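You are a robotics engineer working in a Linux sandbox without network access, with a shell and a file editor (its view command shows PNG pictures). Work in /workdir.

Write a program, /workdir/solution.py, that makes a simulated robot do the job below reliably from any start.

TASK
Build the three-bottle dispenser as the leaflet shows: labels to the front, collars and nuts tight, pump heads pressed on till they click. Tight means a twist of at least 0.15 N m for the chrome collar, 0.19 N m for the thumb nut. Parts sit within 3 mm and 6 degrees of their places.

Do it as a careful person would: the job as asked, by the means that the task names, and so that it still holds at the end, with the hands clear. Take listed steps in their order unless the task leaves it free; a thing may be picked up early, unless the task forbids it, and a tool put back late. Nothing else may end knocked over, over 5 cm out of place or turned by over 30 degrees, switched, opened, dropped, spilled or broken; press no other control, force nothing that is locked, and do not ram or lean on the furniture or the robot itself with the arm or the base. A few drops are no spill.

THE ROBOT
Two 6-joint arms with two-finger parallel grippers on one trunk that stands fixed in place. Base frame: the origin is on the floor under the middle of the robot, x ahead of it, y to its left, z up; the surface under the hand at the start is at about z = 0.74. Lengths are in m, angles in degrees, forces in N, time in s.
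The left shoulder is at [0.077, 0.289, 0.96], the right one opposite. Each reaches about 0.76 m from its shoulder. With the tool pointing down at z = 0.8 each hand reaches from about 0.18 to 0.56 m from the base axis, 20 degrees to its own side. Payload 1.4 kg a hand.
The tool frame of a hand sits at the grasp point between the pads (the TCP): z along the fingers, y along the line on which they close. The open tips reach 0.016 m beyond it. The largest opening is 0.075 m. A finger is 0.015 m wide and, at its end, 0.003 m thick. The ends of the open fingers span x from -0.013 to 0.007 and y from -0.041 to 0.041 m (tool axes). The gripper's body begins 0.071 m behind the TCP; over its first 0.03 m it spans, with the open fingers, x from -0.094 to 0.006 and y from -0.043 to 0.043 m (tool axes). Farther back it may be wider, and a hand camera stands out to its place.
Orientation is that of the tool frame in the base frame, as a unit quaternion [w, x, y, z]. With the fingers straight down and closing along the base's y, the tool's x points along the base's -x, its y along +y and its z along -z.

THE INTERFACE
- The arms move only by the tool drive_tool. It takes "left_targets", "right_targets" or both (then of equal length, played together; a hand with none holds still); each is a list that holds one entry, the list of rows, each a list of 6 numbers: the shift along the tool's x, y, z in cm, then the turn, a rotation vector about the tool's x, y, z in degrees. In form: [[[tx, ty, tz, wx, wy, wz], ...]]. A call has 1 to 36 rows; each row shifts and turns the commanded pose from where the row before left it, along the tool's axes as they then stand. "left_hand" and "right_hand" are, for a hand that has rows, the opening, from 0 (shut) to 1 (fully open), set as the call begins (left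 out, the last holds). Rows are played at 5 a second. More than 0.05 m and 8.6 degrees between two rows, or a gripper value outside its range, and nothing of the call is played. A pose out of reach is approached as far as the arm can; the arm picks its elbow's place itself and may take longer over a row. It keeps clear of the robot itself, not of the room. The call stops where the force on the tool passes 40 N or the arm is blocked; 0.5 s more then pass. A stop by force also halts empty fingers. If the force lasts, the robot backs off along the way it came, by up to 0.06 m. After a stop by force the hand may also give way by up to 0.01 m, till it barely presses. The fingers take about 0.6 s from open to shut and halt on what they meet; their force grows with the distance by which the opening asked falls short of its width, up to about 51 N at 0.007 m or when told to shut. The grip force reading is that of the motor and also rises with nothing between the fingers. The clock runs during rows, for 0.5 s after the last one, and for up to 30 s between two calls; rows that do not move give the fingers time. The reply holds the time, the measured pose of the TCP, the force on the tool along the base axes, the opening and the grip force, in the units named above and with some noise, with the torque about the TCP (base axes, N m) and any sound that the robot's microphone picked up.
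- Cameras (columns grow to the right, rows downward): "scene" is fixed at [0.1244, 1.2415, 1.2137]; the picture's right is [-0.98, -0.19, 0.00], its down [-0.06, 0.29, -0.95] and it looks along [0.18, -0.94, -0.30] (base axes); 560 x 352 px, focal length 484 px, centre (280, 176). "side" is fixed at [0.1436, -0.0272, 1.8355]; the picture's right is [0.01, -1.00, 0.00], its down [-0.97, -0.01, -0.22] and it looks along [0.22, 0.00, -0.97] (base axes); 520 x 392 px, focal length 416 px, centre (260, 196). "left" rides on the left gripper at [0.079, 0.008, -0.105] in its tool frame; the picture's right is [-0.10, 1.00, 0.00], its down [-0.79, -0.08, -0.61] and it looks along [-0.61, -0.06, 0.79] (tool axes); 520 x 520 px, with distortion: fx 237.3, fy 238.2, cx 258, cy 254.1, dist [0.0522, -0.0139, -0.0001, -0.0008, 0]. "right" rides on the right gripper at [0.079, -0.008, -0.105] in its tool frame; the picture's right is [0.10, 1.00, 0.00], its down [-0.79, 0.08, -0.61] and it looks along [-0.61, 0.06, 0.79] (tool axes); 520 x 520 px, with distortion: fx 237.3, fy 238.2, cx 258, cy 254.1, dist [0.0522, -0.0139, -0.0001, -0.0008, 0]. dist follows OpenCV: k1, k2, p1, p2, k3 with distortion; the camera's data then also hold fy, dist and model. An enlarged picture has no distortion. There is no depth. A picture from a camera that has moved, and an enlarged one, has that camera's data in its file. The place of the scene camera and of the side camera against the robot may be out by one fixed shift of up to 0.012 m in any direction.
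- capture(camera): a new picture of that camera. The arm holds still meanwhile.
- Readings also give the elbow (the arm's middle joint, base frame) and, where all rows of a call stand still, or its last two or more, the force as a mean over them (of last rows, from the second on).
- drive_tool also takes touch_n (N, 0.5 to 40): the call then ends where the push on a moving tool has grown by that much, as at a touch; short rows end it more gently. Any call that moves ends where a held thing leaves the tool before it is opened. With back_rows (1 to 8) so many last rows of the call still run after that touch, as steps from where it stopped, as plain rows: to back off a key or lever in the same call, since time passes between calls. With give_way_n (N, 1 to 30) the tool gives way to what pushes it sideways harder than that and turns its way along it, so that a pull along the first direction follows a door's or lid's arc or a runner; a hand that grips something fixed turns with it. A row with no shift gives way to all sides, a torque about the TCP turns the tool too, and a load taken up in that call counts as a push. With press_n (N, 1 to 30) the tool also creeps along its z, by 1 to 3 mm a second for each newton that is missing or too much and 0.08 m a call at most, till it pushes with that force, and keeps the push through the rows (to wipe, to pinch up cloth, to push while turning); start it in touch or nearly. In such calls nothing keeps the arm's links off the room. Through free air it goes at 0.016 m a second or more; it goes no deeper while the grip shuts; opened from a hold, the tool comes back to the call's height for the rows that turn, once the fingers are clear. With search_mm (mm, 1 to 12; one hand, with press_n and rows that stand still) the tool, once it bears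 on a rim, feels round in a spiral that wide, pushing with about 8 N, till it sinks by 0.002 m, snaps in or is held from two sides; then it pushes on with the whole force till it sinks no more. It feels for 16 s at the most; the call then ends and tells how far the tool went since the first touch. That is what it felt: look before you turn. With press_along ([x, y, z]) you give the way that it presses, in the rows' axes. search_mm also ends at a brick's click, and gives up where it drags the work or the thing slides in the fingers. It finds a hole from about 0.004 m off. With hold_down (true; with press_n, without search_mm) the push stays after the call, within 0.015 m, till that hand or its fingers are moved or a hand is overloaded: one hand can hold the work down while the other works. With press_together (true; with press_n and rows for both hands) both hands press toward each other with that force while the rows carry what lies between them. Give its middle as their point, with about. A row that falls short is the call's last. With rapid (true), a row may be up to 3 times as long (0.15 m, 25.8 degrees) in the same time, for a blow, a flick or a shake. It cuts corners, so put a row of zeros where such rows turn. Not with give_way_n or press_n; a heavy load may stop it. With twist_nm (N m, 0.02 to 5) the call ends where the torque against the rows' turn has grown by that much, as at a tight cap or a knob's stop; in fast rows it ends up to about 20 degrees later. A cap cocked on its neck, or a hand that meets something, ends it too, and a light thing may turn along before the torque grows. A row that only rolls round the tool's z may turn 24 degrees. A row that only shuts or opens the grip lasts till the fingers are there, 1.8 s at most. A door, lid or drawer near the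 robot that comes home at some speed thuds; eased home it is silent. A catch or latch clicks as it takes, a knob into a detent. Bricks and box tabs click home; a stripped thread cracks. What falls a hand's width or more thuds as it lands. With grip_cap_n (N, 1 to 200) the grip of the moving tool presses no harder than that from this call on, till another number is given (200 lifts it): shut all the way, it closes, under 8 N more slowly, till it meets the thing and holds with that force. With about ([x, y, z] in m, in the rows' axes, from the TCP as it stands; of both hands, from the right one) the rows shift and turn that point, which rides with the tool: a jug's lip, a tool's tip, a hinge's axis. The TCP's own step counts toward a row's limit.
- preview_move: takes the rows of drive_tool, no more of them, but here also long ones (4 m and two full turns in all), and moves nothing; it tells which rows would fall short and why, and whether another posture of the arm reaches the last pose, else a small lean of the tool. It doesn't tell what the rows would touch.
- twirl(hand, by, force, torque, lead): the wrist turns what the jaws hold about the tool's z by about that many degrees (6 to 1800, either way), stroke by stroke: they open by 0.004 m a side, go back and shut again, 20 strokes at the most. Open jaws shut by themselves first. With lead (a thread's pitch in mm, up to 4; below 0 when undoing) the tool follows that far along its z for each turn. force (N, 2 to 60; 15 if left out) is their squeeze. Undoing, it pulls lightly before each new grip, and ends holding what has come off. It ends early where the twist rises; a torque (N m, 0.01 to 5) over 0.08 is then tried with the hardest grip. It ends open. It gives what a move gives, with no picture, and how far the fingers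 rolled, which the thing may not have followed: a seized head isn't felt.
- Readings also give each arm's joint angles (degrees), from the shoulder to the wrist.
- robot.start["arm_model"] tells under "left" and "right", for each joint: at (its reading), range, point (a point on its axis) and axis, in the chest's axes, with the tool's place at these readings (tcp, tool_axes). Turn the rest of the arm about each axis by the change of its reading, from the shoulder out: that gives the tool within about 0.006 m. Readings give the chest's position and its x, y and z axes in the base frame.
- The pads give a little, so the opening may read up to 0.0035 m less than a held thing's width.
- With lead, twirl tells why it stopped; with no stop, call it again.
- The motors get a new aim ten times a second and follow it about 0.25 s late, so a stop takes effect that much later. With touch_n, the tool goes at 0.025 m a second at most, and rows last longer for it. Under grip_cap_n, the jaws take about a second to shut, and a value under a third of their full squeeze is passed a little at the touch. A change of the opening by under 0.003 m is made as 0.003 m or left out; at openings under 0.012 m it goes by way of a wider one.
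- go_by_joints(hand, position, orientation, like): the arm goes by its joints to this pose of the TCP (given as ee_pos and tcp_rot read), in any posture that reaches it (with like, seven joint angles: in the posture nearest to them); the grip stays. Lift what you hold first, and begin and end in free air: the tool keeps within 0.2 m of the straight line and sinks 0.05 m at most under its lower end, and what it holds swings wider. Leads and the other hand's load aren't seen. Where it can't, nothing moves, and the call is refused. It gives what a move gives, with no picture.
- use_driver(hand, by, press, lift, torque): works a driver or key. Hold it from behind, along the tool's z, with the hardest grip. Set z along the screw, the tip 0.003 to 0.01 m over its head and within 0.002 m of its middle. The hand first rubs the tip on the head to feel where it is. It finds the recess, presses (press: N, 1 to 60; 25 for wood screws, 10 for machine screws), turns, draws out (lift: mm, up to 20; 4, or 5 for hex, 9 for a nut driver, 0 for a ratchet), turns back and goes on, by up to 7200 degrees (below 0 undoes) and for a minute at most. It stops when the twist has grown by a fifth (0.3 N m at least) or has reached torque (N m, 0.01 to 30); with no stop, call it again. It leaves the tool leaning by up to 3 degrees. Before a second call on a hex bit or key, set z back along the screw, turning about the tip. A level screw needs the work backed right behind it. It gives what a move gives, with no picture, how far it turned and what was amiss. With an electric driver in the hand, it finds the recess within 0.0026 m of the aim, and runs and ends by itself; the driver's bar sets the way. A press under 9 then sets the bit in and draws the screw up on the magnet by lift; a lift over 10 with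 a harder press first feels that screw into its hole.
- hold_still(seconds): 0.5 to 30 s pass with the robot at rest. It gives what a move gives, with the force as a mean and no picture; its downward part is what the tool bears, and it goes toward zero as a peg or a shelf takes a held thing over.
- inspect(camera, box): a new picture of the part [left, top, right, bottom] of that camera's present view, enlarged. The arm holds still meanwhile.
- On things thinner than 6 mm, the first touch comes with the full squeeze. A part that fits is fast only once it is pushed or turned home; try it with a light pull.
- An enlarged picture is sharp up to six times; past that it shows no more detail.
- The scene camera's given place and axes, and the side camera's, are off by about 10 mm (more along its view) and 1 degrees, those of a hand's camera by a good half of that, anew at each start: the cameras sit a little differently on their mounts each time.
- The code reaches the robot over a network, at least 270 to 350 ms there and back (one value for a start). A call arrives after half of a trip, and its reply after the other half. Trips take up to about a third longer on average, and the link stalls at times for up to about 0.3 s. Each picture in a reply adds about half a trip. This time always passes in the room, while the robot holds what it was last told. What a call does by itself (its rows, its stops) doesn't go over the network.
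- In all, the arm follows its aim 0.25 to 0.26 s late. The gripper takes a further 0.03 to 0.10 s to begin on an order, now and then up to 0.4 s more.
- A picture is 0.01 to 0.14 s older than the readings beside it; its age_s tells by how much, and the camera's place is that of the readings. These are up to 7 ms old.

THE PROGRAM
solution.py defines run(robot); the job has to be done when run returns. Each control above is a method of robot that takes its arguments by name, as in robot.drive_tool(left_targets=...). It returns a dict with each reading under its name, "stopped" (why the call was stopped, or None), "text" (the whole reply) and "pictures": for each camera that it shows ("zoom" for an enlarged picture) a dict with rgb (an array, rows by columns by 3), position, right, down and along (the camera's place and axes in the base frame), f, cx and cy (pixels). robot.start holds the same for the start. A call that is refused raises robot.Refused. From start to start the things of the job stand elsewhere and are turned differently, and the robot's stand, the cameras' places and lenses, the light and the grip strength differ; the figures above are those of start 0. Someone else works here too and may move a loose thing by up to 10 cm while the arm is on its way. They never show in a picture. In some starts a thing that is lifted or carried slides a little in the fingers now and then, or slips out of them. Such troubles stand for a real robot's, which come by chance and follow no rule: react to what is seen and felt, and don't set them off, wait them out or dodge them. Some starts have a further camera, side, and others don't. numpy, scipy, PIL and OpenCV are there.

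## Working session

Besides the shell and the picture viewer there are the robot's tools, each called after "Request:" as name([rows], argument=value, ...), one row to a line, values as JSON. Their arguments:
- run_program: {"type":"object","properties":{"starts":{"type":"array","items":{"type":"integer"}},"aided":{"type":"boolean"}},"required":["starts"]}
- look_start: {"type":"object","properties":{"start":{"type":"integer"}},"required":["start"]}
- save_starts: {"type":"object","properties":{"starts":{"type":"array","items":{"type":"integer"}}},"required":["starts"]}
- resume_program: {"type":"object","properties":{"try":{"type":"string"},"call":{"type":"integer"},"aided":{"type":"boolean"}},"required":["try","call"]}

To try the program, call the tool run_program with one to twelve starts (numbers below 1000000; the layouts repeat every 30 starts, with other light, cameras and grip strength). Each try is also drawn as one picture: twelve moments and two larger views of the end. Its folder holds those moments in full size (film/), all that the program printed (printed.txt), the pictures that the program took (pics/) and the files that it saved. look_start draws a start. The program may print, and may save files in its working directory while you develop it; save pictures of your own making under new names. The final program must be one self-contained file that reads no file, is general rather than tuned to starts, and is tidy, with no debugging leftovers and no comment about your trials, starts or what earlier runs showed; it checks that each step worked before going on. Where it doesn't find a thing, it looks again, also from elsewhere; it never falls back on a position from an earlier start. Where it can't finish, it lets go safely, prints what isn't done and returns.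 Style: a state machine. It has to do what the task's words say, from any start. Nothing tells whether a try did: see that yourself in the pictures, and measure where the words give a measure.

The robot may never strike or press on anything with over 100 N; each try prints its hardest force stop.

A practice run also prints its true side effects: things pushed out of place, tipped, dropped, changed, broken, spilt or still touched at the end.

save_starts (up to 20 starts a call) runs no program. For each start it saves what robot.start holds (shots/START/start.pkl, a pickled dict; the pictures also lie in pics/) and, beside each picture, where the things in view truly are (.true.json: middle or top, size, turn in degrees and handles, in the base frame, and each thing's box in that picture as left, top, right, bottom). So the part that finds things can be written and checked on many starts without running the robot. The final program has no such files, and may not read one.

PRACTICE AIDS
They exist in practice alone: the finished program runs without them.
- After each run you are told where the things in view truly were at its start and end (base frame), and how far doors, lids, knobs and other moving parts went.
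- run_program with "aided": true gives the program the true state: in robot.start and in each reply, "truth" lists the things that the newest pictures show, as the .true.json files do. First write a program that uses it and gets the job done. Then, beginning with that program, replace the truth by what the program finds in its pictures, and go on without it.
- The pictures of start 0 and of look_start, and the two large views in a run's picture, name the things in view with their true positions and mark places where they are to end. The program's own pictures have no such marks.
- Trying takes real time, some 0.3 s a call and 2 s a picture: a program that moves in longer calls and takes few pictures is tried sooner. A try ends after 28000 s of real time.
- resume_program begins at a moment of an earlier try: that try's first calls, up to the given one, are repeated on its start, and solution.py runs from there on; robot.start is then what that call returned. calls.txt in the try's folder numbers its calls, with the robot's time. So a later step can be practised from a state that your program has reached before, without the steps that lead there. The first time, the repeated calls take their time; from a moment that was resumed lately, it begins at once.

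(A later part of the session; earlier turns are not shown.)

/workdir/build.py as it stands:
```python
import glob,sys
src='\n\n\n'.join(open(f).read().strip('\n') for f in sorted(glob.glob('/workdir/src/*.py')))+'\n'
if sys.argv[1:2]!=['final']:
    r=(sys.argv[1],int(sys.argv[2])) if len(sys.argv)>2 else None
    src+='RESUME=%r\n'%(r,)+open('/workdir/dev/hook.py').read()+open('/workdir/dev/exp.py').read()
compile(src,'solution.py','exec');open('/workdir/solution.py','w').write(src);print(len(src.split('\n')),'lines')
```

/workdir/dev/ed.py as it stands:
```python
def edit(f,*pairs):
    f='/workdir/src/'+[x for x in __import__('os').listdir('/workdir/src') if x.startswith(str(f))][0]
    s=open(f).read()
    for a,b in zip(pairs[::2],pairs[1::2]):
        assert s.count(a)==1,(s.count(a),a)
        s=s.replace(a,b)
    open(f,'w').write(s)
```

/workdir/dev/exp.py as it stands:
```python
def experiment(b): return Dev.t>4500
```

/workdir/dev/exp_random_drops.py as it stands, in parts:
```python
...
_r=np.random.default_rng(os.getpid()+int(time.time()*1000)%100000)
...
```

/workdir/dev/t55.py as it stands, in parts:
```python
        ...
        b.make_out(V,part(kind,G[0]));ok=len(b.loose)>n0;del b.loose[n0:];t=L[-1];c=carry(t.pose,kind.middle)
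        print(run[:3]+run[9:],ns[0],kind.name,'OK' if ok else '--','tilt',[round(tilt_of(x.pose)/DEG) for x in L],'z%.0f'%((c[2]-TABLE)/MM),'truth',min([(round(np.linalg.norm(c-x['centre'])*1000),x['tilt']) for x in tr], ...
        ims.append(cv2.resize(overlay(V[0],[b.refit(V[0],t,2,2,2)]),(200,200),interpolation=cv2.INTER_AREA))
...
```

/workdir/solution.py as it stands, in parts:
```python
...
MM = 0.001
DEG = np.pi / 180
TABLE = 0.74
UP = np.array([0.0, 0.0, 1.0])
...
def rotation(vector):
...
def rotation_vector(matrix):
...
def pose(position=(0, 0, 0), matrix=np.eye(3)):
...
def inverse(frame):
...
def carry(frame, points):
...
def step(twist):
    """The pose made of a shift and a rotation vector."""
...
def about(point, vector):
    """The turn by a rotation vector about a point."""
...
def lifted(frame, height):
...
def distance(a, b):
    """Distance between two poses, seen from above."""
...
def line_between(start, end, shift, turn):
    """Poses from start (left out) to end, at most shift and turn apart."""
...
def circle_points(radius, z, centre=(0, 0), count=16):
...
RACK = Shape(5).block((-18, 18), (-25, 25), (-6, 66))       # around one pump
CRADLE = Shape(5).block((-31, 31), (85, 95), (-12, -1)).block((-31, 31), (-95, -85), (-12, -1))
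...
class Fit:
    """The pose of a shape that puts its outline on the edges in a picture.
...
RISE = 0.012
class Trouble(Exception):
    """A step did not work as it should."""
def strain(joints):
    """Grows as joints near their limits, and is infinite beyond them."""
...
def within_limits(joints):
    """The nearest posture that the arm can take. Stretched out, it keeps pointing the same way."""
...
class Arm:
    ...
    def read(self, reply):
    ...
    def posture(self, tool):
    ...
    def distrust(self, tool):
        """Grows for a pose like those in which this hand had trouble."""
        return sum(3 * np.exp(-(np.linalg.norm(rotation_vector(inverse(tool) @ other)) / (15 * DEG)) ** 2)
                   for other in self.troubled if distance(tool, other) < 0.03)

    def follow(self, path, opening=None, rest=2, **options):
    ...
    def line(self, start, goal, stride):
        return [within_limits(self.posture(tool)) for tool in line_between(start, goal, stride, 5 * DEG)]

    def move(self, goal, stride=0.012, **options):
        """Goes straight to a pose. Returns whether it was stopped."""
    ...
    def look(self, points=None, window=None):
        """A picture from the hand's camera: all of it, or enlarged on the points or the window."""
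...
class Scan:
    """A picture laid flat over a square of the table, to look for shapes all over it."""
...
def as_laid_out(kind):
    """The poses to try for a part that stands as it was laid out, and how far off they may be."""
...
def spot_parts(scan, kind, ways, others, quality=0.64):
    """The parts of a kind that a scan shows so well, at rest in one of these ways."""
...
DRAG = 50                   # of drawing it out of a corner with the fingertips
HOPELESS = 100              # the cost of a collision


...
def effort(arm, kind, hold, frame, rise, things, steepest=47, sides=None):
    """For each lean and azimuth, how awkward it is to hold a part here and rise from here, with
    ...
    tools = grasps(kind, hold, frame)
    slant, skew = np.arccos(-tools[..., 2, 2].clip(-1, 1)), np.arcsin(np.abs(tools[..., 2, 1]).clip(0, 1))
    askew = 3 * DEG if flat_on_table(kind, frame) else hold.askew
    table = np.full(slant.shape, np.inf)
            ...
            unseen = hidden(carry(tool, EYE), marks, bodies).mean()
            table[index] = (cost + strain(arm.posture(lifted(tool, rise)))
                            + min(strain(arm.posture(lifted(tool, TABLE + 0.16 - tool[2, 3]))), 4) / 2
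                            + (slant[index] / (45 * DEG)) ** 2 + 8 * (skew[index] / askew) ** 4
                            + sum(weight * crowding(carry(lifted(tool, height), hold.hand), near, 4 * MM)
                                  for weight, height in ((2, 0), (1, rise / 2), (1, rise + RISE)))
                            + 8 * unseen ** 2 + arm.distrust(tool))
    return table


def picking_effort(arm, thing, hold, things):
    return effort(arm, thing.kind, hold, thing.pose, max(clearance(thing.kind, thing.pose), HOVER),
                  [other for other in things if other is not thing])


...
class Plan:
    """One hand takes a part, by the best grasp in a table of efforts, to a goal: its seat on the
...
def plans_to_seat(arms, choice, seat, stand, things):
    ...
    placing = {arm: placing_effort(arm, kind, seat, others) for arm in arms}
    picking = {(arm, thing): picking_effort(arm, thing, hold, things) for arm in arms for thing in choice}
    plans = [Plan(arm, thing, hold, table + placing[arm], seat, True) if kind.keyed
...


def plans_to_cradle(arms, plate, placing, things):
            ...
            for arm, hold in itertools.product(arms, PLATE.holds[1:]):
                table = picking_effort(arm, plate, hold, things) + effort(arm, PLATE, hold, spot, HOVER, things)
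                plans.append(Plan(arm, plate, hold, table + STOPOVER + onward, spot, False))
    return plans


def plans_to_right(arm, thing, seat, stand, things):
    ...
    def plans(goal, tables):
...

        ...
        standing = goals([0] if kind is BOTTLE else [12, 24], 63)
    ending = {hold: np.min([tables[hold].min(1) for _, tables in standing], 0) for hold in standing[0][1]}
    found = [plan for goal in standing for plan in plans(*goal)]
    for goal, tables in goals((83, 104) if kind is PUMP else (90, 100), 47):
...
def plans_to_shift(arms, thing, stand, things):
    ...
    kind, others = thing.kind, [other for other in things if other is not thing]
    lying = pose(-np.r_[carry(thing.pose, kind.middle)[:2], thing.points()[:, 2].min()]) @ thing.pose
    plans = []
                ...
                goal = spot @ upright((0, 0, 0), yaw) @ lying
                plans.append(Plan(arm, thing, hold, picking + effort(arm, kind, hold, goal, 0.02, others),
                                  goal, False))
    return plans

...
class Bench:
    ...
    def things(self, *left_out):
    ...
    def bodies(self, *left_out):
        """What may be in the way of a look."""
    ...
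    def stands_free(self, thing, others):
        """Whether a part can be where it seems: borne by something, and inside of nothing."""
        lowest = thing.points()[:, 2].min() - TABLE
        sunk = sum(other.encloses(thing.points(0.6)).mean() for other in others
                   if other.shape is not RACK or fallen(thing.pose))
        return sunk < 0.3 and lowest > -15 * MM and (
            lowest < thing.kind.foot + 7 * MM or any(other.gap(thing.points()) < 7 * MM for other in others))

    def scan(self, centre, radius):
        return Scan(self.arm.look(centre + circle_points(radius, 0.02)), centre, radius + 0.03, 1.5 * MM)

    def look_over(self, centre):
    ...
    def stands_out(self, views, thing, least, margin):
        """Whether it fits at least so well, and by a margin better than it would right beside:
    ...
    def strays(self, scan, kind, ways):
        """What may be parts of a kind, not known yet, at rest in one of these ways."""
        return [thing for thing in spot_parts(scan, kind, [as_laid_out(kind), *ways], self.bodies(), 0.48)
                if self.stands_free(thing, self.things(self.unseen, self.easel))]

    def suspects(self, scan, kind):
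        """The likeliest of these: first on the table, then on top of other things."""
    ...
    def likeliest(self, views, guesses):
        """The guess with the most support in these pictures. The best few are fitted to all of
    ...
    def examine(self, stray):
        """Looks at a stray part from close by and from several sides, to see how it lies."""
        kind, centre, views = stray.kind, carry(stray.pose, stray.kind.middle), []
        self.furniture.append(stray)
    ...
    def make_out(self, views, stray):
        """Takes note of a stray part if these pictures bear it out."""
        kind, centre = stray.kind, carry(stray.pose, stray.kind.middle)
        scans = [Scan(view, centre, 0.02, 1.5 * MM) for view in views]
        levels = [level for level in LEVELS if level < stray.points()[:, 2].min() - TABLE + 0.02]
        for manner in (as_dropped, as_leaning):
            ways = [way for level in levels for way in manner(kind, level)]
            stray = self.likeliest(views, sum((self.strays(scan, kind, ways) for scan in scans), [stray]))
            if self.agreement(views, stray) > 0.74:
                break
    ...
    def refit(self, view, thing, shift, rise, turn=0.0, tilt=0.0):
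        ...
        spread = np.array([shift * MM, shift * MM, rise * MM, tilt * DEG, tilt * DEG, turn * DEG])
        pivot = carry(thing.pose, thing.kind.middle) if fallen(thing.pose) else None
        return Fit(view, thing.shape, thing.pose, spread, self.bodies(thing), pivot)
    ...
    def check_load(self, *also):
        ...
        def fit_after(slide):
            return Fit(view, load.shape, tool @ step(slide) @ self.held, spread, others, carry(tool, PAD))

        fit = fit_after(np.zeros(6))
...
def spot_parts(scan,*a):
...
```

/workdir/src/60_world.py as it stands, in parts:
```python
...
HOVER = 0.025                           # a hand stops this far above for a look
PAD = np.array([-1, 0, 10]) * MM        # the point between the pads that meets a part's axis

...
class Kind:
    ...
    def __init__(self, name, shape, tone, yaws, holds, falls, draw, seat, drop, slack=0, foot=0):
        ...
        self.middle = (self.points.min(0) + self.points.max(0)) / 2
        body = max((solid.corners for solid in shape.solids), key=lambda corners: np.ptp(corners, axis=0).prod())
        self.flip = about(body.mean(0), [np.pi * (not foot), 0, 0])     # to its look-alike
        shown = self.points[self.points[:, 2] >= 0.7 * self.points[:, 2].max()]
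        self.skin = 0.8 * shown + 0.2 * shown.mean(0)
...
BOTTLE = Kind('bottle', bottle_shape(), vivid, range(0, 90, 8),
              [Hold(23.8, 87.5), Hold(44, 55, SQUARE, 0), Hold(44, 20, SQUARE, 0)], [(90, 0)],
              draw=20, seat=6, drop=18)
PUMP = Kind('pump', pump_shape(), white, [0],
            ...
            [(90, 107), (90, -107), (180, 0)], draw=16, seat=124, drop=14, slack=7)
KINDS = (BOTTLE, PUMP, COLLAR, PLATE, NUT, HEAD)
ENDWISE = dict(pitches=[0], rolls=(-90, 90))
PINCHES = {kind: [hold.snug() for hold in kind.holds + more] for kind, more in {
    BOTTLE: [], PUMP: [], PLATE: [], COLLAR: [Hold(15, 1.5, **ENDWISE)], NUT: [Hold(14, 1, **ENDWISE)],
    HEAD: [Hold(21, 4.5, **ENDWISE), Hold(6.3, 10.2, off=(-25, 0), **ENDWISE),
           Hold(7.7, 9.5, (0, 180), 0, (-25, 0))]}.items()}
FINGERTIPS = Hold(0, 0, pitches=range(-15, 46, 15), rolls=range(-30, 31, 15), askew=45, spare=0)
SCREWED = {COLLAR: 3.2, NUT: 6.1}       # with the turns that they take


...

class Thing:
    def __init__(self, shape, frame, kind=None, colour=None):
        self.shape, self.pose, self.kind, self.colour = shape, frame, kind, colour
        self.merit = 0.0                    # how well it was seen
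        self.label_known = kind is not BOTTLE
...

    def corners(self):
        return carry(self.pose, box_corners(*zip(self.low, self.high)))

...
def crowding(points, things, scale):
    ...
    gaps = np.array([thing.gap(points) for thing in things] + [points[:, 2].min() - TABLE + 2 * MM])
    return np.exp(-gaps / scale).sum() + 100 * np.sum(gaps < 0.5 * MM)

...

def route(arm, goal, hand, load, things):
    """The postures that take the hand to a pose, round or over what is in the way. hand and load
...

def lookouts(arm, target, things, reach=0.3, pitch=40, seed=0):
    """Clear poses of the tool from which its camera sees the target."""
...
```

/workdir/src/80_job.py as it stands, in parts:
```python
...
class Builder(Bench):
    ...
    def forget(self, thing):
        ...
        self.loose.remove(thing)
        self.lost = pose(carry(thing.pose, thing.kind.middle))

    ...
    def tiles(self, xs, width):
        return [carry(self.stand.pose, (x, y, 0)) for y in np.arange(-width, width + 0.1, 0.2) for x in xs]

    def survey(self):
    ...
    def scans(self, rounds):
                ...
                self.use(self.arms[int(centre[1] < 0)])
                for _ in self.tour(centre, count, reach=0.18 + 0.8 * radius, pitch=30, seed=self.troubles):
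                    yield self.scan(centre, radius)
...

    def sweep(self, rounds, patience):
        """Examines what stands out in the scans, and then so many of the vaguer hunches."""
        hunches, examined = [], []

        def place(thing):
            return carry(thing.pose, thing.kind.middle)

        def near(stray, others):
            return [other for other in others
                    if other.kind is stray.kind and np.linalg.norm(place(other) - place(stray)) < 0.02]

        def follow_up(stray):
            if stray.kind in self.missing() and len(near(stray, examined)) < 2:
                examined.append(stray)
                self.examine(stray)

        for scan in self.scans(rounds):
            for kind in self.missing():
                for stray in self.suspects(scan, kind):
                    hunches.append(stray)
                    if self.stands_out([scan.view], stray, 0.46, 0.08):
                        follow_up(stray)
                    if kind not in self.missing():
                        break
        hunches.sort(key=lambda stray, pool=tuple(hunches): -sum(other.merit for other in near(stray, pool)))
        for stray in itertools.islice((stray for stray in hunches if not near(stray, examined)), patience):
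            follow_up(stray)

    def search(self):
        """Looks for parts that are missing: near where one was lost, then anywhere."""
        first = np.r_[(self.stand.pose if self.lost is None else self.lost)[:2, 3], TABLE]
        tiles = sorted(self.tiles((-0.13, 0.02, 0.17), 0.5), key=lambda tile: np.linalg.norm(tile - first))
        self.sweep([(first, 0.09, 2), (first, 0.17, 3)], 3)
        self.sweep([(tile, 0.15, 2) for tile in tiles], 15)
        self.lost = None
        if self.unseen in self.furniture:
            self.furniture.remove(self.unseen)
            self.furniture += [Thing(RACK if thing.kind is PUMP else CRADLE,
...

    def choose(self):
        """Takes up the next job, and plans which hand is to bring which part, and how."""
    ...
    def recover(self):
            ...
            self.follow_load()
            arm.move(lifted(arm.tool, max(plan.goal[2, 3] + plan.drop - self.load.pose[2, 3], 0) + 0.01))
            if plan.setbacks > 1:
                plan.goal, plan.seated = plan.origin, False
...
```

View /workdir/runs/030_start19/film.png

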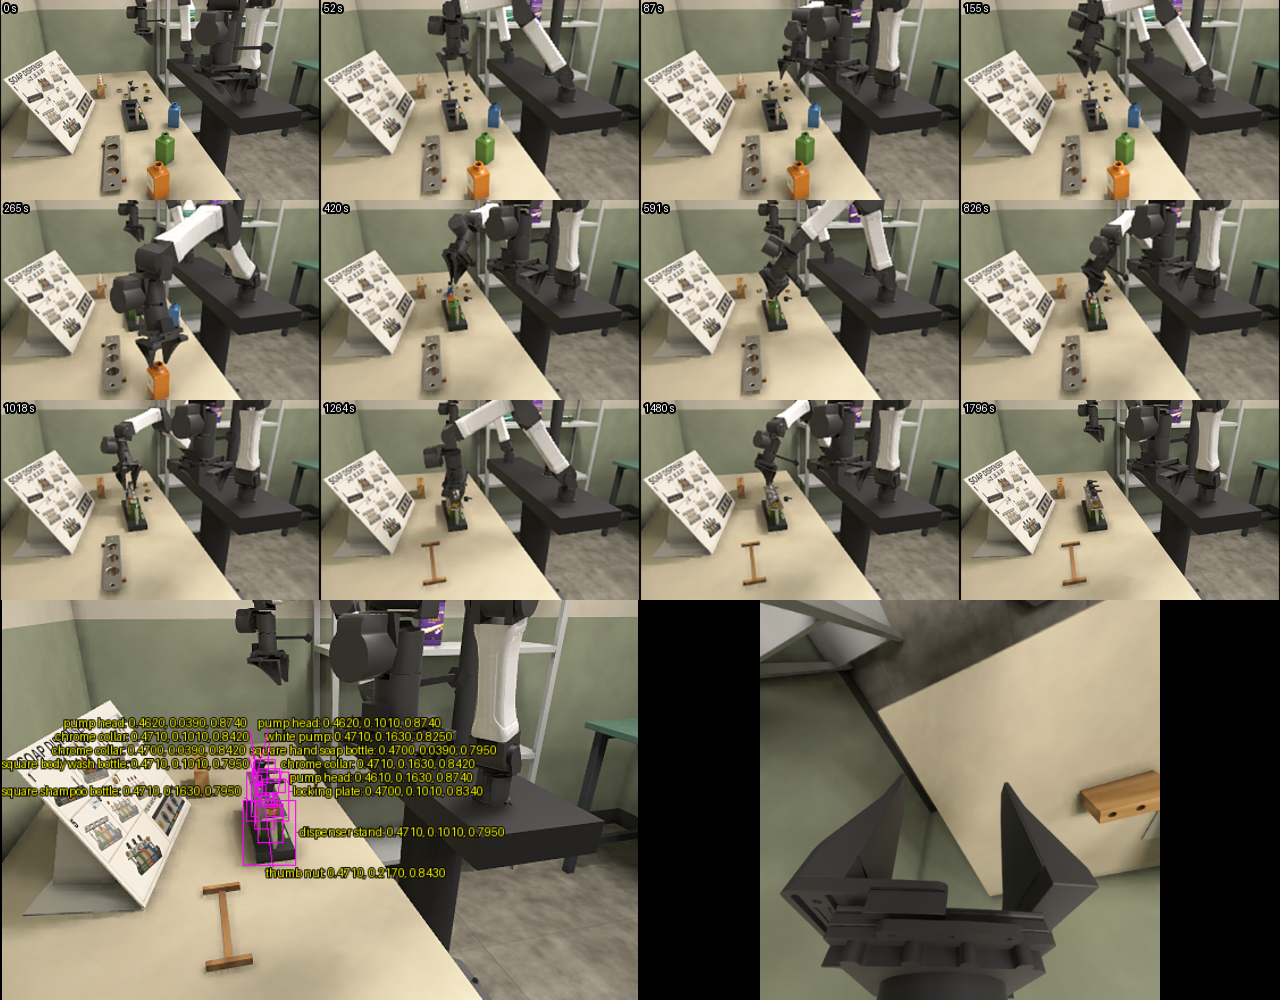

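```bash
cd /workdir; sed -n 28,200p src/10_geometry.py; cat src/40_kinematics.py
```

```text
def rotation(vector):
    return cv2.Rodrigues(np.array(vector, float))[0]


def rotation_vector(matrix):
    return Rotation.from_matrix(matrix[:3, :3]).as_rotvec()


def pose(position=(0, 0, 0), matrix=np.eye(3)):
    result = np.eye(4)
    result[:3, :3], result[:3, 3] = matrix, position
    return result


def inverse(frame):
    return pose(-frame[:3, :3].T @ frame[:3, 3], frame[:3, :3].T)


def carry(frame, points):
    return np.asarray(points) @ frame[:3, :3].T + frame[:3, 3]


def step(twist):
    """The pose made of a shift and a rotation vector."""
    return pose(twist[:3], rotation(twist[3:]))


def twist_of(frame):
    return np.r_[frame[:3, 3], rotation_vector(frame)]


def about(point, vector):
    """The turn by a rotation vector about a point."""
    matrix = rotation(vector)
    return pose(point - matrix @ point, matrix)


def upright(position, yaw=0.0):
    return pose(position, rotation(UP * yaw))


def lifted(frame, height):
    return pose(UP * height) @ frame


def yaw_of(frame):
    return np.arctan2(frame[1, 0] - frame[0, 1], frame[0, 0] + frame[1, 1])


def tilt_of(frame):
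    return np.arccos(np.clip(frame[2, 2], -1, 1))


def wrap(angle):
    return (angle + np.pi) % (2 * np.pi) - np.pi


def distance(a, b):
    """Distance between two poses, seen from above."""
    return np.hypot(*(a[:2, 3] - b[:2, 3]))


def hand_axes(azimuth, pitch, roll=0.0):
    """Tool axes: fingers down, leaning forward by pitch and sideways by roll."""
    down = np.diag([-1.0, 1.0, -1.0])
    return rotation(UP * azimuth) @ rotation([0, -pitch, 0]) @ rotation([roll, 0, 0]) @ down


def line_between(start, end, shift, turn):
    """Poses from start (left out) to end, at most shift and turn apart."""
    vector = rotation_vector(inverse(start) @ end)
    way = end[:3, 3] - start[:3, 3]
    count = int(max(np.linalg.norm(way) / shift, np.linalg.norm(vector) / turn)) + 1
    return [pose(start[:3, 3] + way * share, start[:3, :3] @ rotation(vector * share))
            for share in np.arange(1, count + 1) / count]


def thinned(rows, spacing):
    """The first of the rows in each cell of a grid."""
    return rows[np.unique(np.round(rows / spacing) + 0.0, axis=0, return_index=True)[1]]


class Solid:
    """A convex body, for lines of sight and for clearances."""

    def __init__(self, corners):
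        self.corners = np.array(corners, float)
        hull = ConvexHull(self.corners)
        self.faces, self.triangles = thinned(hull.equations, 1e-5), self.corners[hull.simplices]

    def surface(self, spacing):
        points = list(self.corners)
        for a, b, c in self.triangles:
            count = int(np.linalg.norm([b - a, c - a, c - b], axis=1).max() / spacing) + 1
            points += [a + ((b - a) * i + (c - a) * j) / count
                       for i in range(count + 1) for j in range(count + 1 - i)]
        return thinned(np.array(points), spacing)

    def gap(self, points):
        return (points @ self.faces[:, :3].T + self.faces[:, 3]).max(-1)

    def entry(self, eye, points, margin):
        """The share of the way from the eye to each point that is free of the body."""
        slope = (points - eye) @ self.faces[:, :3].T
        slope[np.abs(slope) < 1e-9] = 1e-9
        cut = (margin - self.faces[:, :3] @ eye - self.faces[:, 3]) / slope
        enter = np.where(slope < 0, cut, 0).max(1)
        leave = np.where(slope > 0, cut, 1).min(1)
        return np.where(enter < np.minimum(leave, 1), enter, 1)


def box_corners(xs, ys, zs):
    return [(x, y, z) for x in xs for y in ys for z in zs]


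def box(xs, ys, zs):
    return Solid(box_corners(xs, ys, zs))


def circle_points(radius, z, centre=(0, 0), count=16):
    angle = (np.arange(count) + 0.5) * 2 * np.pi / count
    return np.c_[centre[0] + radius * np.cos(angle), centre[1] + radius * np.sin(angle),
                 np.full(count, z)]


# ---------------------------------------------------------------------------- kinematics

SHOULDERS = {'left': np.array([0.06, 0.3, 0.96]), 'right': np.array([0.06, -0.3, 0.96])}
JOINT_AXES = np.array([[0, 0, 1], [0, 1, 0], [0, 1, 0], [0, 1, 0], [-1, 0, 0], [0, 0, -1]], float)
JOINT_POINTS = np.array([[0, 0, 0], [0.02, 0, 0], [0.02, 0, 0.264], [0.265, 0, 0.324],
                         [0.265, 0, 0.25], [0.265, 0, 0.25]])
JOINT_ZERO = np.array([0, 0, 90, 90, 0, 0]) * DEG
TOOL_AT_ZERO = pose((0.221, 0, 0.0837), hand_axes(0, 0))
JOINT_LOW = np.array([-120, -60, 27, -80, -75, -114]) * DEG
JOINT_HIGH = np.array([120, 114, 168, 86, 75, 114]) * DEG
UPPER_ARM, FOREARM, FOREARM_BEND = 0.264, np.hypot(0.245, 0.06), np.arctan2(0.06, 0.245)


def forward(side, joints):
    frame = pose(SHOULDERS[side])
    for axis, point, angle in zip(JOINT_AXES, JOINT_POINTS, joints - JOINT_ZERO):
        frame = frame @ about(point, axis * angle)
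    return frame @ TOOL_AT_ZERO


def joints_for(side, tool):
    """The joint angles for a tool pose; out of reach, the elbow comes out straight."""
    wrist = carry(tool, (-0.044, 0, -0.1663)) - SHOULDERS[side]
    base = np.arctan2(wrist[1], wrist[0])
    axes = rotation(-UP * base) @ tool[:3, :3]
    swing, pitch = np.arcsin(np.clip(-axes[1, 2], -1, 1)), np.arctan2(axes[0, 2], -axes[2, 2])
    out = np.hypot(*wrist[:2]) - 0.02 - 0.074 * np.sin(pitch)
    high = wrist[2] + 0.074 * np.cos(pitch)
    bend = np.arccos(np.clip((out ** 2 + high ** 2 - UPPER_ARM ** 2 - FOREARM ** 2)
                             / (2 * UPPER_ARM * FOREARM), -1, 1))
    shoulder = np.arctan2(out, high) - np.arctan2(FOREARM * np.sin(bend),
                                                  UPPER_ARM + FOREARM * np.cos(bend))
    elbow = bend + FOREARM_BEND
    roll = np.arctan2(*(hand_axes(0, pitch, -swing).T @ axes)[1::-1, 0])
    return np.array([base, shoulder, elbow, np.pi - pitch - shoulder - elbow, swing, roll])


def bending(joints):
    """Rough moments of the arm's weight about its joints, in N m."""
    upper = np.sin(joints[1])
    fore = np.sin(joints[1] + joints[2] - FOREARM_BEND)
    hand = np.sin(joints[1:4].sum())
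    wrist = 1.6 * hand * np.cos(joints[4]) - 0.25 * np.cos(joints[1:4].sum()) * np.cos(joints[5])
    elbow = wrist + 5 * fore
    return np.array([0, elbow + 8.5 * upper, elbow, wrist,
                     -0.4 * np.sin(joints[4]) + 0.25 * np.sin(joints[5]), 0])


class Calibration:
    """Where a hand's camera truly is, given what the motors read. A Kalman filter learns the
    joints' offsets and sag, the seat of the arm and of the camera, and the joints' play, which
    only holds near the last posture."""

    OFFSET, SAG, BASE, MOUNT, PLAY = (slice(6 * i, 6 * i + 6) for i in range(5))
    DOUBT = np.r_[np.array([1, 1, 1, 2.5, 2, 2]) * DEG,
                  np.array([0, 0.08, 0.1, 0.6, 0.6, 0]) * DEG,
                  0.03, 0.03, 0.008, 0.6 * DEG, 0.8 * DEG, 3 * DEG,
                  [5 * MM] * 3, [1.2 * DEG] * 3,
                  np.array([0.22, 0.1, 0.1, 0.2, 0.2, 0.2]) * DEG]

    def __init__(self, side, mount):
        self.side, self.mount = side, mount
        self.values = np.zeros(30)
        self.covariance = np.diag(self.DOUBT ** 2)
        self.posture = np.zeros(6)

    def nearness(self, joints):
        return np.exp(-(np.linalg.norm(joints - self.posture) / (40 * DEG)) ** 2)

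    def seat(self, values):
        shoulder = pose(SHOULDERS[self.side])
        return shoulder @ step(values[self.BASE]) @ inverse(shoulder)

    def error(self, joints, values):
        return (values[self.OFFSET] + values[self.SAG] * bending(joints)
                + values[self.PLAY] * self.nearness(joints))

    def tool(self, joints, values=None):
        values = self.values if values is None else values
        return self.seat(values) @ forward(self.side, joints + self.error(joints, values))

    def camera(self, joints, values=None):
        values = self.values if values is None else values
        return self.tool(joints, values) @ self.mount @ step(values[self.MOUNT])

    def joints(self, tool):
        """What the motors read when the tool truly has this pose."""
        true = joints_for(self.side, inverse(self.seat(self.values)) @ tool)
        return true - self.error(true - self.error(true, self.values), self.values)

    def moved_to(self, joints):
        """A copy for a look from this posture, where the play is unknown again."""
        moved, keep = copy.copy(self), np.ones(30)
        keep[self.PLAY] = 0
        moved.values, moved.posture = self.values * keep, joints
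        moved.covariance = (self.covariance * np.outer(keep, keep)
                            + np.diag((1 - keep) * self.DOUBT ** 2))
        return moved

    def slopes(self, pivot):
        """How the world seems to shift, and to turn about the pivot, with each value."""
        camera, centre = self.camera(self.posture), pose(pivot)
        return np.array([twist_of(inverse(centre) @ camera @ inverse(
            self.camera(self.posture, self.values + unit * 1e-5)) @ centre) / 1e-5
            for unit in np.eye(30)]).T

    def learn(self, slopes, twist, information):
        expected = slopes @ self.covariance @ slopes.T
        gain = self.covariance @ slopes.T @ np.linalg.inv(expected)
        left = np.linalg.inv(np.linalg.inv(expected) + information)
        self.values = self.values + gain @ twist
        self.covariance = self.covariance - gain @ (expected - left) @ gain.T

    def learn_fingertips(self, views, opening):
        """Sets the camera right against the fingers. They stand still in these pictures while
        what lies behind them changes. Returns whether they were made out."""
        view, light = views[0], np.max([view.light.max(2) for view in views], 0)
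        tips = np.array([(FINGERTIP + (0, opening / 2, 0)) * (1, side, 1) for side in (-1, 1)])

        def expected(values):
            view.pose = self.mount @ step(values[self.MOUNT])
            return view.project(tips).ravel()

        found = [fingertip(light, pixel, inward, view.scale(tips[0]))
                 for pixel, inward in zip(expected(self.values).reshape(2, 2), (1, -1))]
        if any(pixel is None for pixel in found):
            return False
        slopes = np.array([expected(self.values + unit * 1e-5) - expected(self.values)
                           for unit in np.eye(30)]).T / 1e-5
        gain = self.covariance @ slopes.T @ np.linalg.inv(
            slopes @ self.covariance @ slopes.T + np.eye(4) * (0.15 * MM * view.scale(tips[0])) ** 2)
        self.values = self.values + gain @ (np.ravel(found) - expected(self.values))
        self.covariance = self.covariance - gain @ slopes @ self.covariance
        return True
```

```bash
cd /workdir; rm -rf /tmp/src030; cp -r src /tmp/src030; cat > /tmp/e.py <<'E'
exec(open('/workdir/dev/ed.py').read())
def between(f,a,b,new):
    f='/workdir/src/'+f;s=open(f).read();i=s.index(a);j=s.index(b,i);open(f,'w').write(s[:i]+new+s[j:])
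between('60_world.py','def route(','def lookouts(','''def cheapest_chain(costs, first, last):
    """The nodes along the cheapest way through a graph."""
    before, chain = dijkstra(costs, indices=first, return_predecessors=True)[1], [last]
    while before[chain[0]] >= 0:
        chain.insert(0, before[chain[0]])
    return chain


def detour(arm, direct, points, load, things):
    """Clear poses of the tool along a direct way or in lanes beside it, round or over things.
    A load is kept low over the table wherever there is room."""
    relief = Relief(things, 0.014 if len(load) else 0.02)
    heading = np.arctan2(*(direct[-1] - direct[0])[1::-1, 3])
    lanes = [pose(rotation(UP * heading)[:, 1] * 0.025 * lane) for lane in range(-7, 8)]
    tools = np.array([lane @ tool for tool in direct for lane in lanes])
    lifts = np.array([relief.lift(carry(tool, points)) for tool in tools])
    tools[:, 2, 3] += lifts if len(load) else np.maximum(lifts, 0)
    heights = np.array([carry(tool, load)[:, 2].min() - TABLE if len(load) else 0 for tool in tools])
    rises = ndimage.maximum_filter(tools[:, 2, 3].reshape(-1, len(lanes)), 3).ravel() - tools[:, 2, 3]
    strains = np.minimum([max(strain(arm.posture(lifted(tool, height))) for height in {0, rise})
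                          for tool, rise in zip(tools, rises)], 300)
    grid = np.argwhere(np.ones((len(direct), len(lanes))))
    steps = tools[:, None, :3, 3] - tools[:, :3, 3]
    costs = ((np.hypot(steps[..., 0], steps[..., 1]) + np.abs(steps[..., 2]) + 2 * MM)
             * (1 + (heights[:, None] + heights) / 0.06) + 0.02 * strains)
    costs[np.abs(grid[:, None] - grid).max(2) != 1] = 0
    return tools[cheapest_chain(costs, len(lanes) // 2, len(tools) - 1 - len(lanes) // 2)]


def route(arm, goal, hand, load, things):
    """The postures that take the hand to a pose. hand and load are points in the tool's frame."""
    points, ends = np.vstack([hand, load]), [arm.aim, arm.posture(goal)]
    direct = [arm.calibration.tool(joints) for joints in [arm.aim] + paced(arm.side, ends)]
    tools = detour(arm, direct, points, load, things)
    tools[:, 2, 3] = ndimage.maximum_filter1d(tools[:, 2, 3], 3)
    tools[[0, -1], 2, 3] = np.maximum(tools[[0, -1], 2, 3], (direct[0][2, 3], goal[2, 3]))
    legs = zip([direct[0], *tools], [*tools, goal])
    stops = [joints for start, end in legs for joints in arm.line(start, end, 0.03)]
    path = paced(arm.side, [ends[0], *stops[:-1], ends[1]])
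    if any(crowding(carry(arm.calibration.tool(joints), points), things, MM) >= HOPELESS
           for joints in path[1:]):
        raise Trouble('no clear way for the %s hand' % arm.side)
    return path


''')
edit(60,'+ 100 * np.sum(gaps','+ HOPELESS * np.sum(gaps',
'''PAD = np.array''','''HOPELESS = 100                          # the cost of a collision
PAD = np.array''',
'''        body = max((solid.corners for solid in shape.solids), key=lambda corners: np.ptp(corners, axis=0).prod())
        self.flip = about(body.mean(0), [np.pi * (not foot), 0, 0])     # to its look-alike
''','''        body = max(shape.solids, key=lambda solid: np.ptp(solid.corners, axis=0).prod())
        self.flip = about(body.corners.mean(0), [np.pi * (not foot), 0, 0])     # to its look-alike
''','''    def corners(self):
''','''    def middle(self):
        return carry(self.pose, self.kind.middle)

    def near(self, others):
        """Those of these parts that are of its kind and about in its place."""
        return [other for other in others
                if other.kind is self.kind and np.linalg.norm(other.middle() - self.middle()) < 0.02]

    def corners(self):
''','''class Thing:
''','''class Thing:
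    """A shape at a pose. If it is a part of the dispenser, it also has a kind."""

''','''KINDS = (BOTTLE, PUMP, COLLAR, PLATE, NUT, HEAD)
''','''KINDS = (BOTTLE, PUMP, COLLAR, PLATE, NUT, HEAD)
SCREWED = {COLLAR: 3.2, NUT: 6.1}       # with the turns that they take

# For a part that fell into a cramped place: tighter holds, and shut fingers set on top of it.
''','''spare=0)
SCREWED = {COLLAR: 3.2, NUT: 6.1}       # with the turns that they take
''','''spare=0)
''')
edit(70,'''HOPELESS = 100              # the cost of a collision
''','','''    slant, skew = np.arccos(-tools[..., 2, 2].clip(-1, 1)), np.arcsin(np.abs(tools[..., 2, 1]).clip(0, 1))
''','''    slant = np.arccos(-tools[..., 2, 2].clip(-1, 1))
    skew = np.arcsin(np.abs(tools[..., 2, 1]).clip(0, 1))
''','''            table[index] = (cost +''','''            cramped = sum(weight * crowding(carry(lifted(tool, height), hold.hand), near, 4 * MM)
                          for weight, height in ((2, 0), (1, rise / 2), (1, rise + RISE)))
            table[index] = (cost +''','''                            + sum(weight * crowding(carry(lifted(tool, height), hold.hand), near, 4 * MM)
                                  for weight, height in ((2, 0), (1, rise / 2), (1, rise + RISE)))
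                            + 8 * unseen''','''                            + cramped + 8 * unseen''',
'''picking_effort(arm, thing, hold, things) for arm in arms for thing in choice}''','''picking_effort(arm, thing, hold, things)
               for arm in arms for thing in choice}''',
'''                table = picking_effort(arm, plate, hold, things) + effort(arm, PLATE, hold, spot, HOVER, things)
''','''                table = (picking_effort(arm, plate, hold, things)
                         + effort(arm, PLATE, hold, spot, HOVER, things))
''','''in standing], 0) for hold in standing[0][1]}''','''in standing], 0)
              for hold in standing[0][1]}''',
'''                plans.append(Plan(arm, thing, hold, picking + effort(arm, kind, hold, goal, 0.02, others),
                                  goal, False))
''','''                table = picking + effort(arm, kind, hold, goal, 0.02, others)
                plans.append(Plan(arm, thing, hold, table, goal, False))
''','carry(thing.pose, kind.middle)[:2]','thing.middle()[:2]')
edit(50,'''        return sum(3 * np.exp(-(np.linalg.norm(rotation_vector(inverse(tool) @ other)) / (15 * DEG)) ** 2)
                   for other in self.troubled if distance(tool, other) < 0.03)
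''','''        turns = [np.linalg.norm(rotation_vector(inverse(tool) @ other))
                 for other in self.troubled if distance(tool, other) < 0.03]
        return sum(3 * np.exp(-(turn / (15 * DEG)) ** 2) for turn in turns)
''','''        return [within_limits(self.posture(tool)) for tool in line_between(start, goal, stride, 5 * DEG)]
''','''        tools = line_between(start, goal, stride, 5 * DEG)
        return [within_limits(self.posture(tool)) for tool in tools]
''')
edit(75,'''        lowest = thing.points()[:, 2].min() - TABLE
''','''        points = thing.points()
        lowest = points[:, 2].min() - TABLE
        borne = lowest < thing.kind.foot + 7 * MM or any(other.gap(points) < 7 * MM for other in others)
''','''        return sunk < 0.3 and lowest > -15 * MM and (
            lowest < thing.kind.foot + 7 * MM or any(other.gap(thing.points()) < 7 * MM for other in others))
''','''        return borne and sunk < 0.3 and lowest > -15 * MM
''','''        return Scan(self.arm.look(centre + circle_points(radius, 0.02)), centre, radius + 0.03, 1.5 * MM)
''','''        view = self.arm.look(centre + circle_points(radius, 0.02))
        return Scan(view, centre, radius + 0.03, 1.5 * MM)
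''','''        return [thing for thing in spot_parts(scan, kind, [as_laid_out(kind), *ways], self.bodies(), 0.48)
                if self.stands_free(thing, self.things(self.unseen, self.easel))]
''','''        found = spot_parts(scan, kind, [as_laid_out(kind), *ways], self.bodies(), 0.48)
        others = self.things(self.unseen, self.easel)
        return [thing for thing in found if self.stands_free(thing, others)]
''','''            stray = self.likeliest(views, sum((self.strays(scan, kind, ways) for scan in scans), [stray]))
''','''            guesses = [guess for scan in scans for guess in self.strays(scan, kind, ways)]
            stray = self.likeliest(views, [stray, *guesses])
''','stray.kind, carry(stray.pose, stray.kind.middle), []','stray.kind, stray.middle(), []',
'''        kind, centre = stray.kind, carry(stray.pose, stray.kind.middle)
        scans = [Scan(view, centre, 0.02, 1.5 * MM) for view in views]
''','''        kind, scans = stray.kind, [Scan(view, stray.middle(), 0.02, 1.5 * MM) for view in views]
''','carry(thing.pose, thing.kind.middle) if','thing.middle() if',
'''            return Fit(view, load.shape, tool @ step(slide) @ self.held, spread, others, carry(tool, PAD))
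''','''            guess = tool @ step(slide) @ self.held
            return Fit(view, load.shape, guess, spread, others, carry(tool, PAD))
''')
between('80_job.py','    def sweep(','    def choose(','''    def sweep(self, rounds, patience):
        """Examines what stands out in the scans, and then so many of the vaguer hunches."""
        hunches, examined = [], []

        def follow_up(stray):
            if stray.kind in self.missing() and len(stray.near(examined)) < 2:
                examined.append(stray)
                self.examine(stray)

        for scan in self.scans(rounds):
            for kind in self.missing():
                for stray in self.suspects(scan, kind):
                    hunches.append(stray)
                    if self.stands_out([scan.view], stray, 0.46, 0.08):
                        follow_up(stray)
                    if kind not in self.missing():
                        break
        ranked = sorted(hunches, key=lambda stray: -sum(other.merit for other in stray.near(hunches)))
        for stray in itertools.islice((stray for stray in ranked if not stray.near(examined)), patience):
            follow_up(stray)

    def search(self):
        """Looks for parts that are missing: near where one was lost, then anywhere."""
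        first = np.r_[(self.stand.pose if self.lost is None else self.lost)[:2, 3], TABLE]
        tiles = self.tiles((-0.13, 0.02, 0.17), 0.5)
        tiles.sort(key=lambda tile: np.linalg.norm(tile - first))
        self.sweep([(first, 0.09, 2), (first, 0.17, 3)], 3)
        self.sweep([(tile, 0.15, 2) for tile in tiles], 15)
        self.lost = None
        if self.unseen in self.furniture:
            self.furniture.remove(self.unseen)
            self.furniture += [Thing(RACK if thing.kind is PUMP else CRADLE,
                                     pose(thing.pose[:3, 3], self.stand.pose[:3, :3]))
                               for thing in self.loose if thing.kind.foot]
        return 'choose'

''')
edit(80,'pose(carry(thing.pose, thing.kind.middle))','pose(thing.middle())',
'''        return [carry(self.stand.pose, (x, y, 0)) for y in np.arange(-width, width + 0.1, 0.2) for x in xs]
''','''        """Points of the table, so far behind the stand and up to this far to either side."""
        return [carry(self.stand.pose, (x, y, 0))
                for y in np.arange(-width, width + 0.1, 0.2) for x in xs]
''','''            arm.move(lifted(arm.tool, max(plan.goal[2, 3] + plan.drop - self.load.pose[2, 3], 0) + 0.01))
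''','''            sunk = max(plan.goal[2, 3] + plan.drop - self.load.pose[2, 3], 0)
            arm.move(lifted(arm.tool, sunk + 0.01))
''')
E
python3 /tmp/e.py && awk 'length>104{print FILENAME":"FNR": "length}' src/*.py; python3 build.py final; python3 -m pyflakes solution.py 2>&1 | head; cp solution.py /workdir/dev/final_candidate1.py; export OMP_NUM_THREADS=1; python3 dev/t22.py 030_start19 | head -5 | cut -c1-150; python3 dev/t55.py /tmp/m.png 029_start13:826 2>&1 | tail -2
```

```text
src/80_job.py:127: 107
src/80_job.py:150: 105
2239 lines
python3.13: No module named pyflakes
81 bottle 0.1s 14 14 14 14 14 16 32 37 37 38 38 38 38 42 gap 14
112 bottle 0.3s 15 15 16 16 16 17 17 17 18 18 18 18 18 19 19 19 18 19 19 19 19 18 28 39 42 42 41 41 41 30 16 16 16 17 24 37 38 38 41 gap 14
145 bottle 0.1s 14 14 14 14 14 14 21 38 59 80 92 92 90 66 41 gap 16
172 pump 0.2s 85 85 70 47 24 13 13 13 13 13 13 13 13 13 13 13 13 19 36 58 81 101 116 116 121 gap 14
199 pump 0.1s 85 85 65 43 24 13 13 13 13 13 17 37 59 82 106 118 121 gap 14
                                                                                                                                                                                                                                                                        ~~~~~~~~~~~~^^^^^^^^^
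TypeError: Bench.stands_out() missing 1 required positional argument: 'margin'
```

```bash
cd /workdir; sed -i 's/b.stands_out(V,t,.17)/b.stands_out(V,t,.58,.17)/' dev/t55.py; cat > /tmp/e.py <<'E'
exec(open('/workdir/dev/ed.py').read())
edit(80,'self.tour(centre, count, reach=0.18 + 0.8 * radius,','self.tour(centre, count, 0.18 + 0.8 * radius,',
'''        for stray in itertools.islice((stray for stray in ranked if not stray.near(examined)), patience):
''','''        fresh = (stray for stray in ranked if not stray.near(examined))
        for stray in itertools.islice(fresh, patience):
''')
E
python3 /tmp/e.py; cp dev/exp_random_drops.py dev/exp.py; cat >> dev/exp.py <<'E'
DROPS={k:v for k,v in DROPS.items() if _r.random()<(.45 if k[0]=='bottle' else .75)}
E
python3 build.py
```

```text
2399 lines
```

Request:
run_program(starts=[31,38,42,46], aided=true)

```text
start 31: the program ran to its end; ended at 2776 s after 892 calls; force stops 1, the hardest at 40 N; side effects: none; picture: runs/031_start31/film.png
truly, at the start (base frame, m): square shampoo bottle middle [0.453, 0.366, 0.789], turned -99.0 degrees; white pump middle [0.65, -0.202, 0.795], turned -90.0 degrees; square body wash bottle middle [0.421, 0.477, 0.789], turned -130.0 degrees; white pump middle [0.65, -0.25, 0.795], turned -90.0 degrees; square hand soap bottle middle [0.446, 0.253, 0.789], turned -106.0 degrees; white pump middle [0.65, -0.298, 0.795], turned -90.0 degrees; locking plate middle [0.63, 0.35, 0.754], turned -90.0 degrees; chrome collar middle [0.535, -0.121, 0.747], turned -115.0 degrees; pump head middle [0.441, -0.083, 0.75], turned 147.0 degrees; chrome collar middle [0.55, -0.253, 0.747], turned -87.0 degrees; pump head middle [0.479, -0.201, 0.75], turned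 -95.0 degrees; chrome collar middle [0.491, -0.298, 0.747], turned -110.0 degrees; pump head middle [0.399, -0.358, 0.75], turned -102.0 degrees; thumb nut middle [0.372, -0.151, 0.747], turned 44.0 degrees; thumb nut middle [0.409, -0.299, 0.747], turned 165.0 degrees; dispenser stand middle [0.52, 0.05, 0.795], turned -90.0 degrees
truly, at the end (base frame, m): square shampoo bottle middle [0.521, 0.113, 0.795], turned -90.0 degrees; white pump middle [0.521, 0.113, 0.825], turned -34.0 degrees; square body wash bottle middle [0.52, 0.05, 0.795], turned -90.0 degrees; white pump middle [0.52, -0.012, 0.825], turned -73.0 degrees; square hand soap bottle middle [0.52, -0.012, 0.795], turned -89.0 degrees; white pump middle [0.519, 0.049, 0.825], turned 12.0 degrees; locking plate middle [0.519, 0.051, 0.834], turned -90.0 degrees; chrome collar middle [0.52, -0.012, 0.848], turned 6.0 degrees; pump head middle [0.511, 0.113, 0.88], turned -91.0 degrees; chrome collar middle [0.52, 0.05, 0.848], turned -27.0 degrees; pump head middle [0.509, 0.05, 0.881], turned -90.0 degrees; chrome collar middle [0.521, 0.113, 0.848], turned -115.0 degrees; pump head middle [0.399, -0.358, 0.75], turned -102.0 degrees; thumb nut middle [0.52, 0.166, 0.85], turned 5.0 degrees; thumb nut middle [0.52, -0.066, 0.85], turned -4.0 degrees; dispenser stand middle [0.52, 0.05, 0.795], turned -90.0 degrees
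calls 892 time 2775.4 real 3045

start 38: the program ran to its end; ended at 2927 s after 962 calls; force stops 0; side effects: none; picture: runs/031_start38/film.png
truly, at the start (base frame, m): square shampoo bottle middle [0.341, 0.284, 0.789], turned -66.0 degrees; white pump middle [0.6, -0.202, 0.795], turned -90.0 degrees; square body wash bottle middle [0.345, 0.494, 0.789], turned 120.0 degrees; white pump middle [0.6, -0.25, 0.795], turned -90.0 degrees; square hand soap bottle middle [0.387, 0.14, 0.789], turned 4.0 degrees; white pump middle [0.6, -0.298, 0.795], turned -90.0 degrees; locking plate middle [0.58, 0.35, 0.754], turned -90.0 degrees; chrome collar middle [0.623, -0.064, 0.747], turned -69.0 degrees; pump head middle [0.419, -0.165, 0.75], turned -96.0 degrees; chrome collar middle [0.509, -0.217, 0.747], turned -83.0 degrees; pump head middle [0.436, -0.23, 0.75], turned -82.0 degrees; chrome collar middle [0.488, -0.304, 0.747], turned 132.0 degrees; pump head middle [0.419, -0.302, 0.75], turned -80.0 degrees; thumb nut middle [0.315, -0.144, 0.747], turned -115.0 degrees; thumb nut middle [0.354, -0.27, 0.747], turned -81.0 degrees; dispenser stand middle [0.47, 0.05, 0.795], turned -90.0 degrees
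truly, at the end (base frame, m): square shampoo bottle middle [0.47, 0.111, 0.795], turned -89.0 degrees; white pump middle [0.471, 0.05, 0.825], turned -81.0 degrees; square body wash bottle middle [0.471, 0.049, 0.795], turned -90.0 degrees; white pump middle [0.47, -0.012, 0.825], turned -103.0 degrees; square hand soap bottle middle [0.47, -0.012, 0.795], turned -90.0 degrees; white pump middle [0.469, 0.112, 0.825], turned -64.0 degrees; locking plate middle [0.471, 0.051, 0.834], turned -90.0 degrees; chrome collar middle [0.47, -0.012, 0.848], turned -27.0 degrees; pump head middle [0.46, 0.112, 0.882], turned -90.0 degrees; chrome collar middle [0.47, 0.111, 0.848], turned 71.0 degrees; pump head middle [0.46, -0.012, 0.881], turned -90.0 degrees; chrome collar middle [0.471, 0.049, 0.848], turned 123.0 degrees; pump head middle [0.461, 0.05, 0.881], turned -90.0 degrees; thumb nut middle [0.47, 0.166, 0.85], turned 144.0 degrees; thumb nut middle [0.47, -0.066, 0.85], turned 67.0 degrees; dispenser stand middle [0.47, 0.05, 0.795], turned -90.0 degrees
calls 962 time 2925.9 real 3219

start 42: the program ran to its end; ended at 4867 s after 1151 calls; force stops 0; side effects: none; picture: runs/031_start42/film.png
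truly, at the start (base frame, m): square shampoo bottle middle [0.309, 0.365, 0.789], turned -53.0 degrees; white pump middle [0.55, -0.202, 0.795], turned -90.0 degrees; square body wash bottle middle [0.317, 0.451, 0.789], turned -126.0 degrees; white pump middle [0.55, -0.25, 0.795], turned -90.0 degrees; square hand soap bottle middle [0.366, 0.257, 0.789], turned 46.0 degrees; white pump middle [0.55, -0.298, 0.795], turned -90.0 degrees; locking plate middle [0.532, 0.348, 0.754], turned -91.0 degrees; chrome collar middle [0.414, -0.133, 0.747], turned -110.0 degrees; pump head middle [0.338, -0.178, 0.75], turned -51.0 degrees; chrome collar middle [0.478, -0.239, 0.747], turned -123.0 degrees; pump head middle [0.372, -0.255, 0.75], turned -95.0 degrees; chrome collar middle [0.394, -0.368, 0.747], turned -71.0 degrees; pump head middle [0.401, -0.309, 0.75], turned -89.0 degrees; thumb nut middle [0.332, -0.092, 0.747], turned 116.0 degrees; thumb nut middle [0.296, -0.311, 0.747], turned -72.0 degrees; dispenser stand middle [0.42, 0.05, 0.795], turned -90.0 degrees
truly, at the end (base frame, m): square shampoo bottle middle [0.421, 0.113, 0.795], turned -90.0 degrees; white pump middle [0.42, 0.051, 0.825], turned -102.0 degrees; square body wash bottle middle [0.42, 0.051, 0.795], turned -90.0 degrees; white pump middle [0.421, -0.013, 0.825], turned -148.0 degrees; square hand soap bottle middle [0.421, -0.012, 0.795], turned -90.0 degrees; white pump middle [0.422, 0.113, 0.825], turned -77.0 degrees; locking plate middle [0.421, 0.05, 0.834], turned -90.0 degrees; chrome collar middle [0.421, -0.012, 0.848], turned -107.0 degrees; pump head middle [0.412, 0.113, 0.881], turned -91.0 degrees; chrome collar middle [0.421, 0.113, 0.848], turned -82.0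 degrees; pump head middle [0.41, 0.051, 0.88], turned -91.0 degrees; chrome collar middle [0.42, 0.051, 0.848], turned -56.0 degrees; pump head middle [0.508, -0.119, 0.75], turned 127.0 degrees; thumb nut middle [0.42, 0.166, 0.85], turned 142.0 degrees; thumb nut middle [0.42, -0.066, 0.85], turned 157.0 degrees; dispenser stand middle [0.42, 0.05, 0.795], turned -90.0 degrees
calls 1151 time 4866.1 real 7458

start 46: the program ran to its end; ended at 3324 s after 1007 calls; force stops 0; side effects: none; picture: runs/031_start46/film.png
truly, at the start (base frame, m): square shampoo bottle middle [0.284, 0.297, 0.789], turned 91.0 degrees; white pump middle [0.55, -0.252, 0.795], turned -90.0 degrees; square body wash bottle middle [0.333, 0.397, 0.789], turned 13.0 degrees; white pump middle [0.55, -0.3, 0.795], turned -90.0 degrees; square hand soap bottle middle [0.311, 0.202, 0.789], turned -109.0 degrees; white pump middle [0.55, -0.348, 0.795], turned -90.0 degrees; locking plate middle [0.53, 0.3, 0.754], turned -90.0 degrees; chrome collar middle [0.582, -0.19, 0.747], turned -98.0 degrees; pump head middle [0.31, -0.111, 0.75], turned -110.0 degrees; chrome collar middle [0.48, -0.194, 0.747], turned -87.0 degrees; pump head middle [0.395, -0.277, 0.75], turned -114.0 degrees; chrome collar middle [0.475, -0.396, 0.747], turned -61.0 degrees; pump head middle [0.341, -0.36, 0.75], turned -44.0 degrees; thumb nut middle [0.288, -0.171, 0.747], turned -166.0 degrees; thumb nut middle [0.252, -0.265, 0.747], turned -97.0 degrees; dispenser stand middle [0.42, 0.0, 0.795], turned -90.0 degrees
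truly, at the end (base frame, m): square shampoo bottle middle [0.42, 0.062, 0.795], turned -90.0 degrees; white pump middle [0.42, 0.0, 0.825], turned -69.0 degrees; square body wash bottle middle [0.42, 0.0, 0.795], turned -90.0 degrees; white pump middle [0.419, -0.062, 0.825], turned -130.0 degrees; square hand soap bottle middle [0.42, -0.062, 0.795], turned -90.0 degrees; white pump middle [0.42, 0.061, 0.825], turned -59.0 degrees; locking plate middle [0.421, 0.001, 0.834], turned -90.0 degrees; chrome collar middle [0.42, -0.062, 0.848], turned 2.0 degrees; pump head middle [0.408, 0.004, 0.878], turned -74.0 degrees; chrome collar middle [0.42, 0.062, 0.848], turned 84.0 degrees; pump head middle [0.41, -0.062, 0.88], turned -90.0 degrees; chrome collar middle [0.42, 0.0, 0.848], turned -94.0 degrees; pump head middle [0.41, 0.061, 0.882], turned -90.0 degrees; thumb nut middle [0.42, 0.116, 0.85], turned 22.0 degrees; thumb nut middle [0.42, -0.116, 0.85], turned -98.0 degrees; dispenser stand middle [0.42, 0.0, 0.795], turned -90.0 degrees
calls 1007 time 3323.2 real 3701
```

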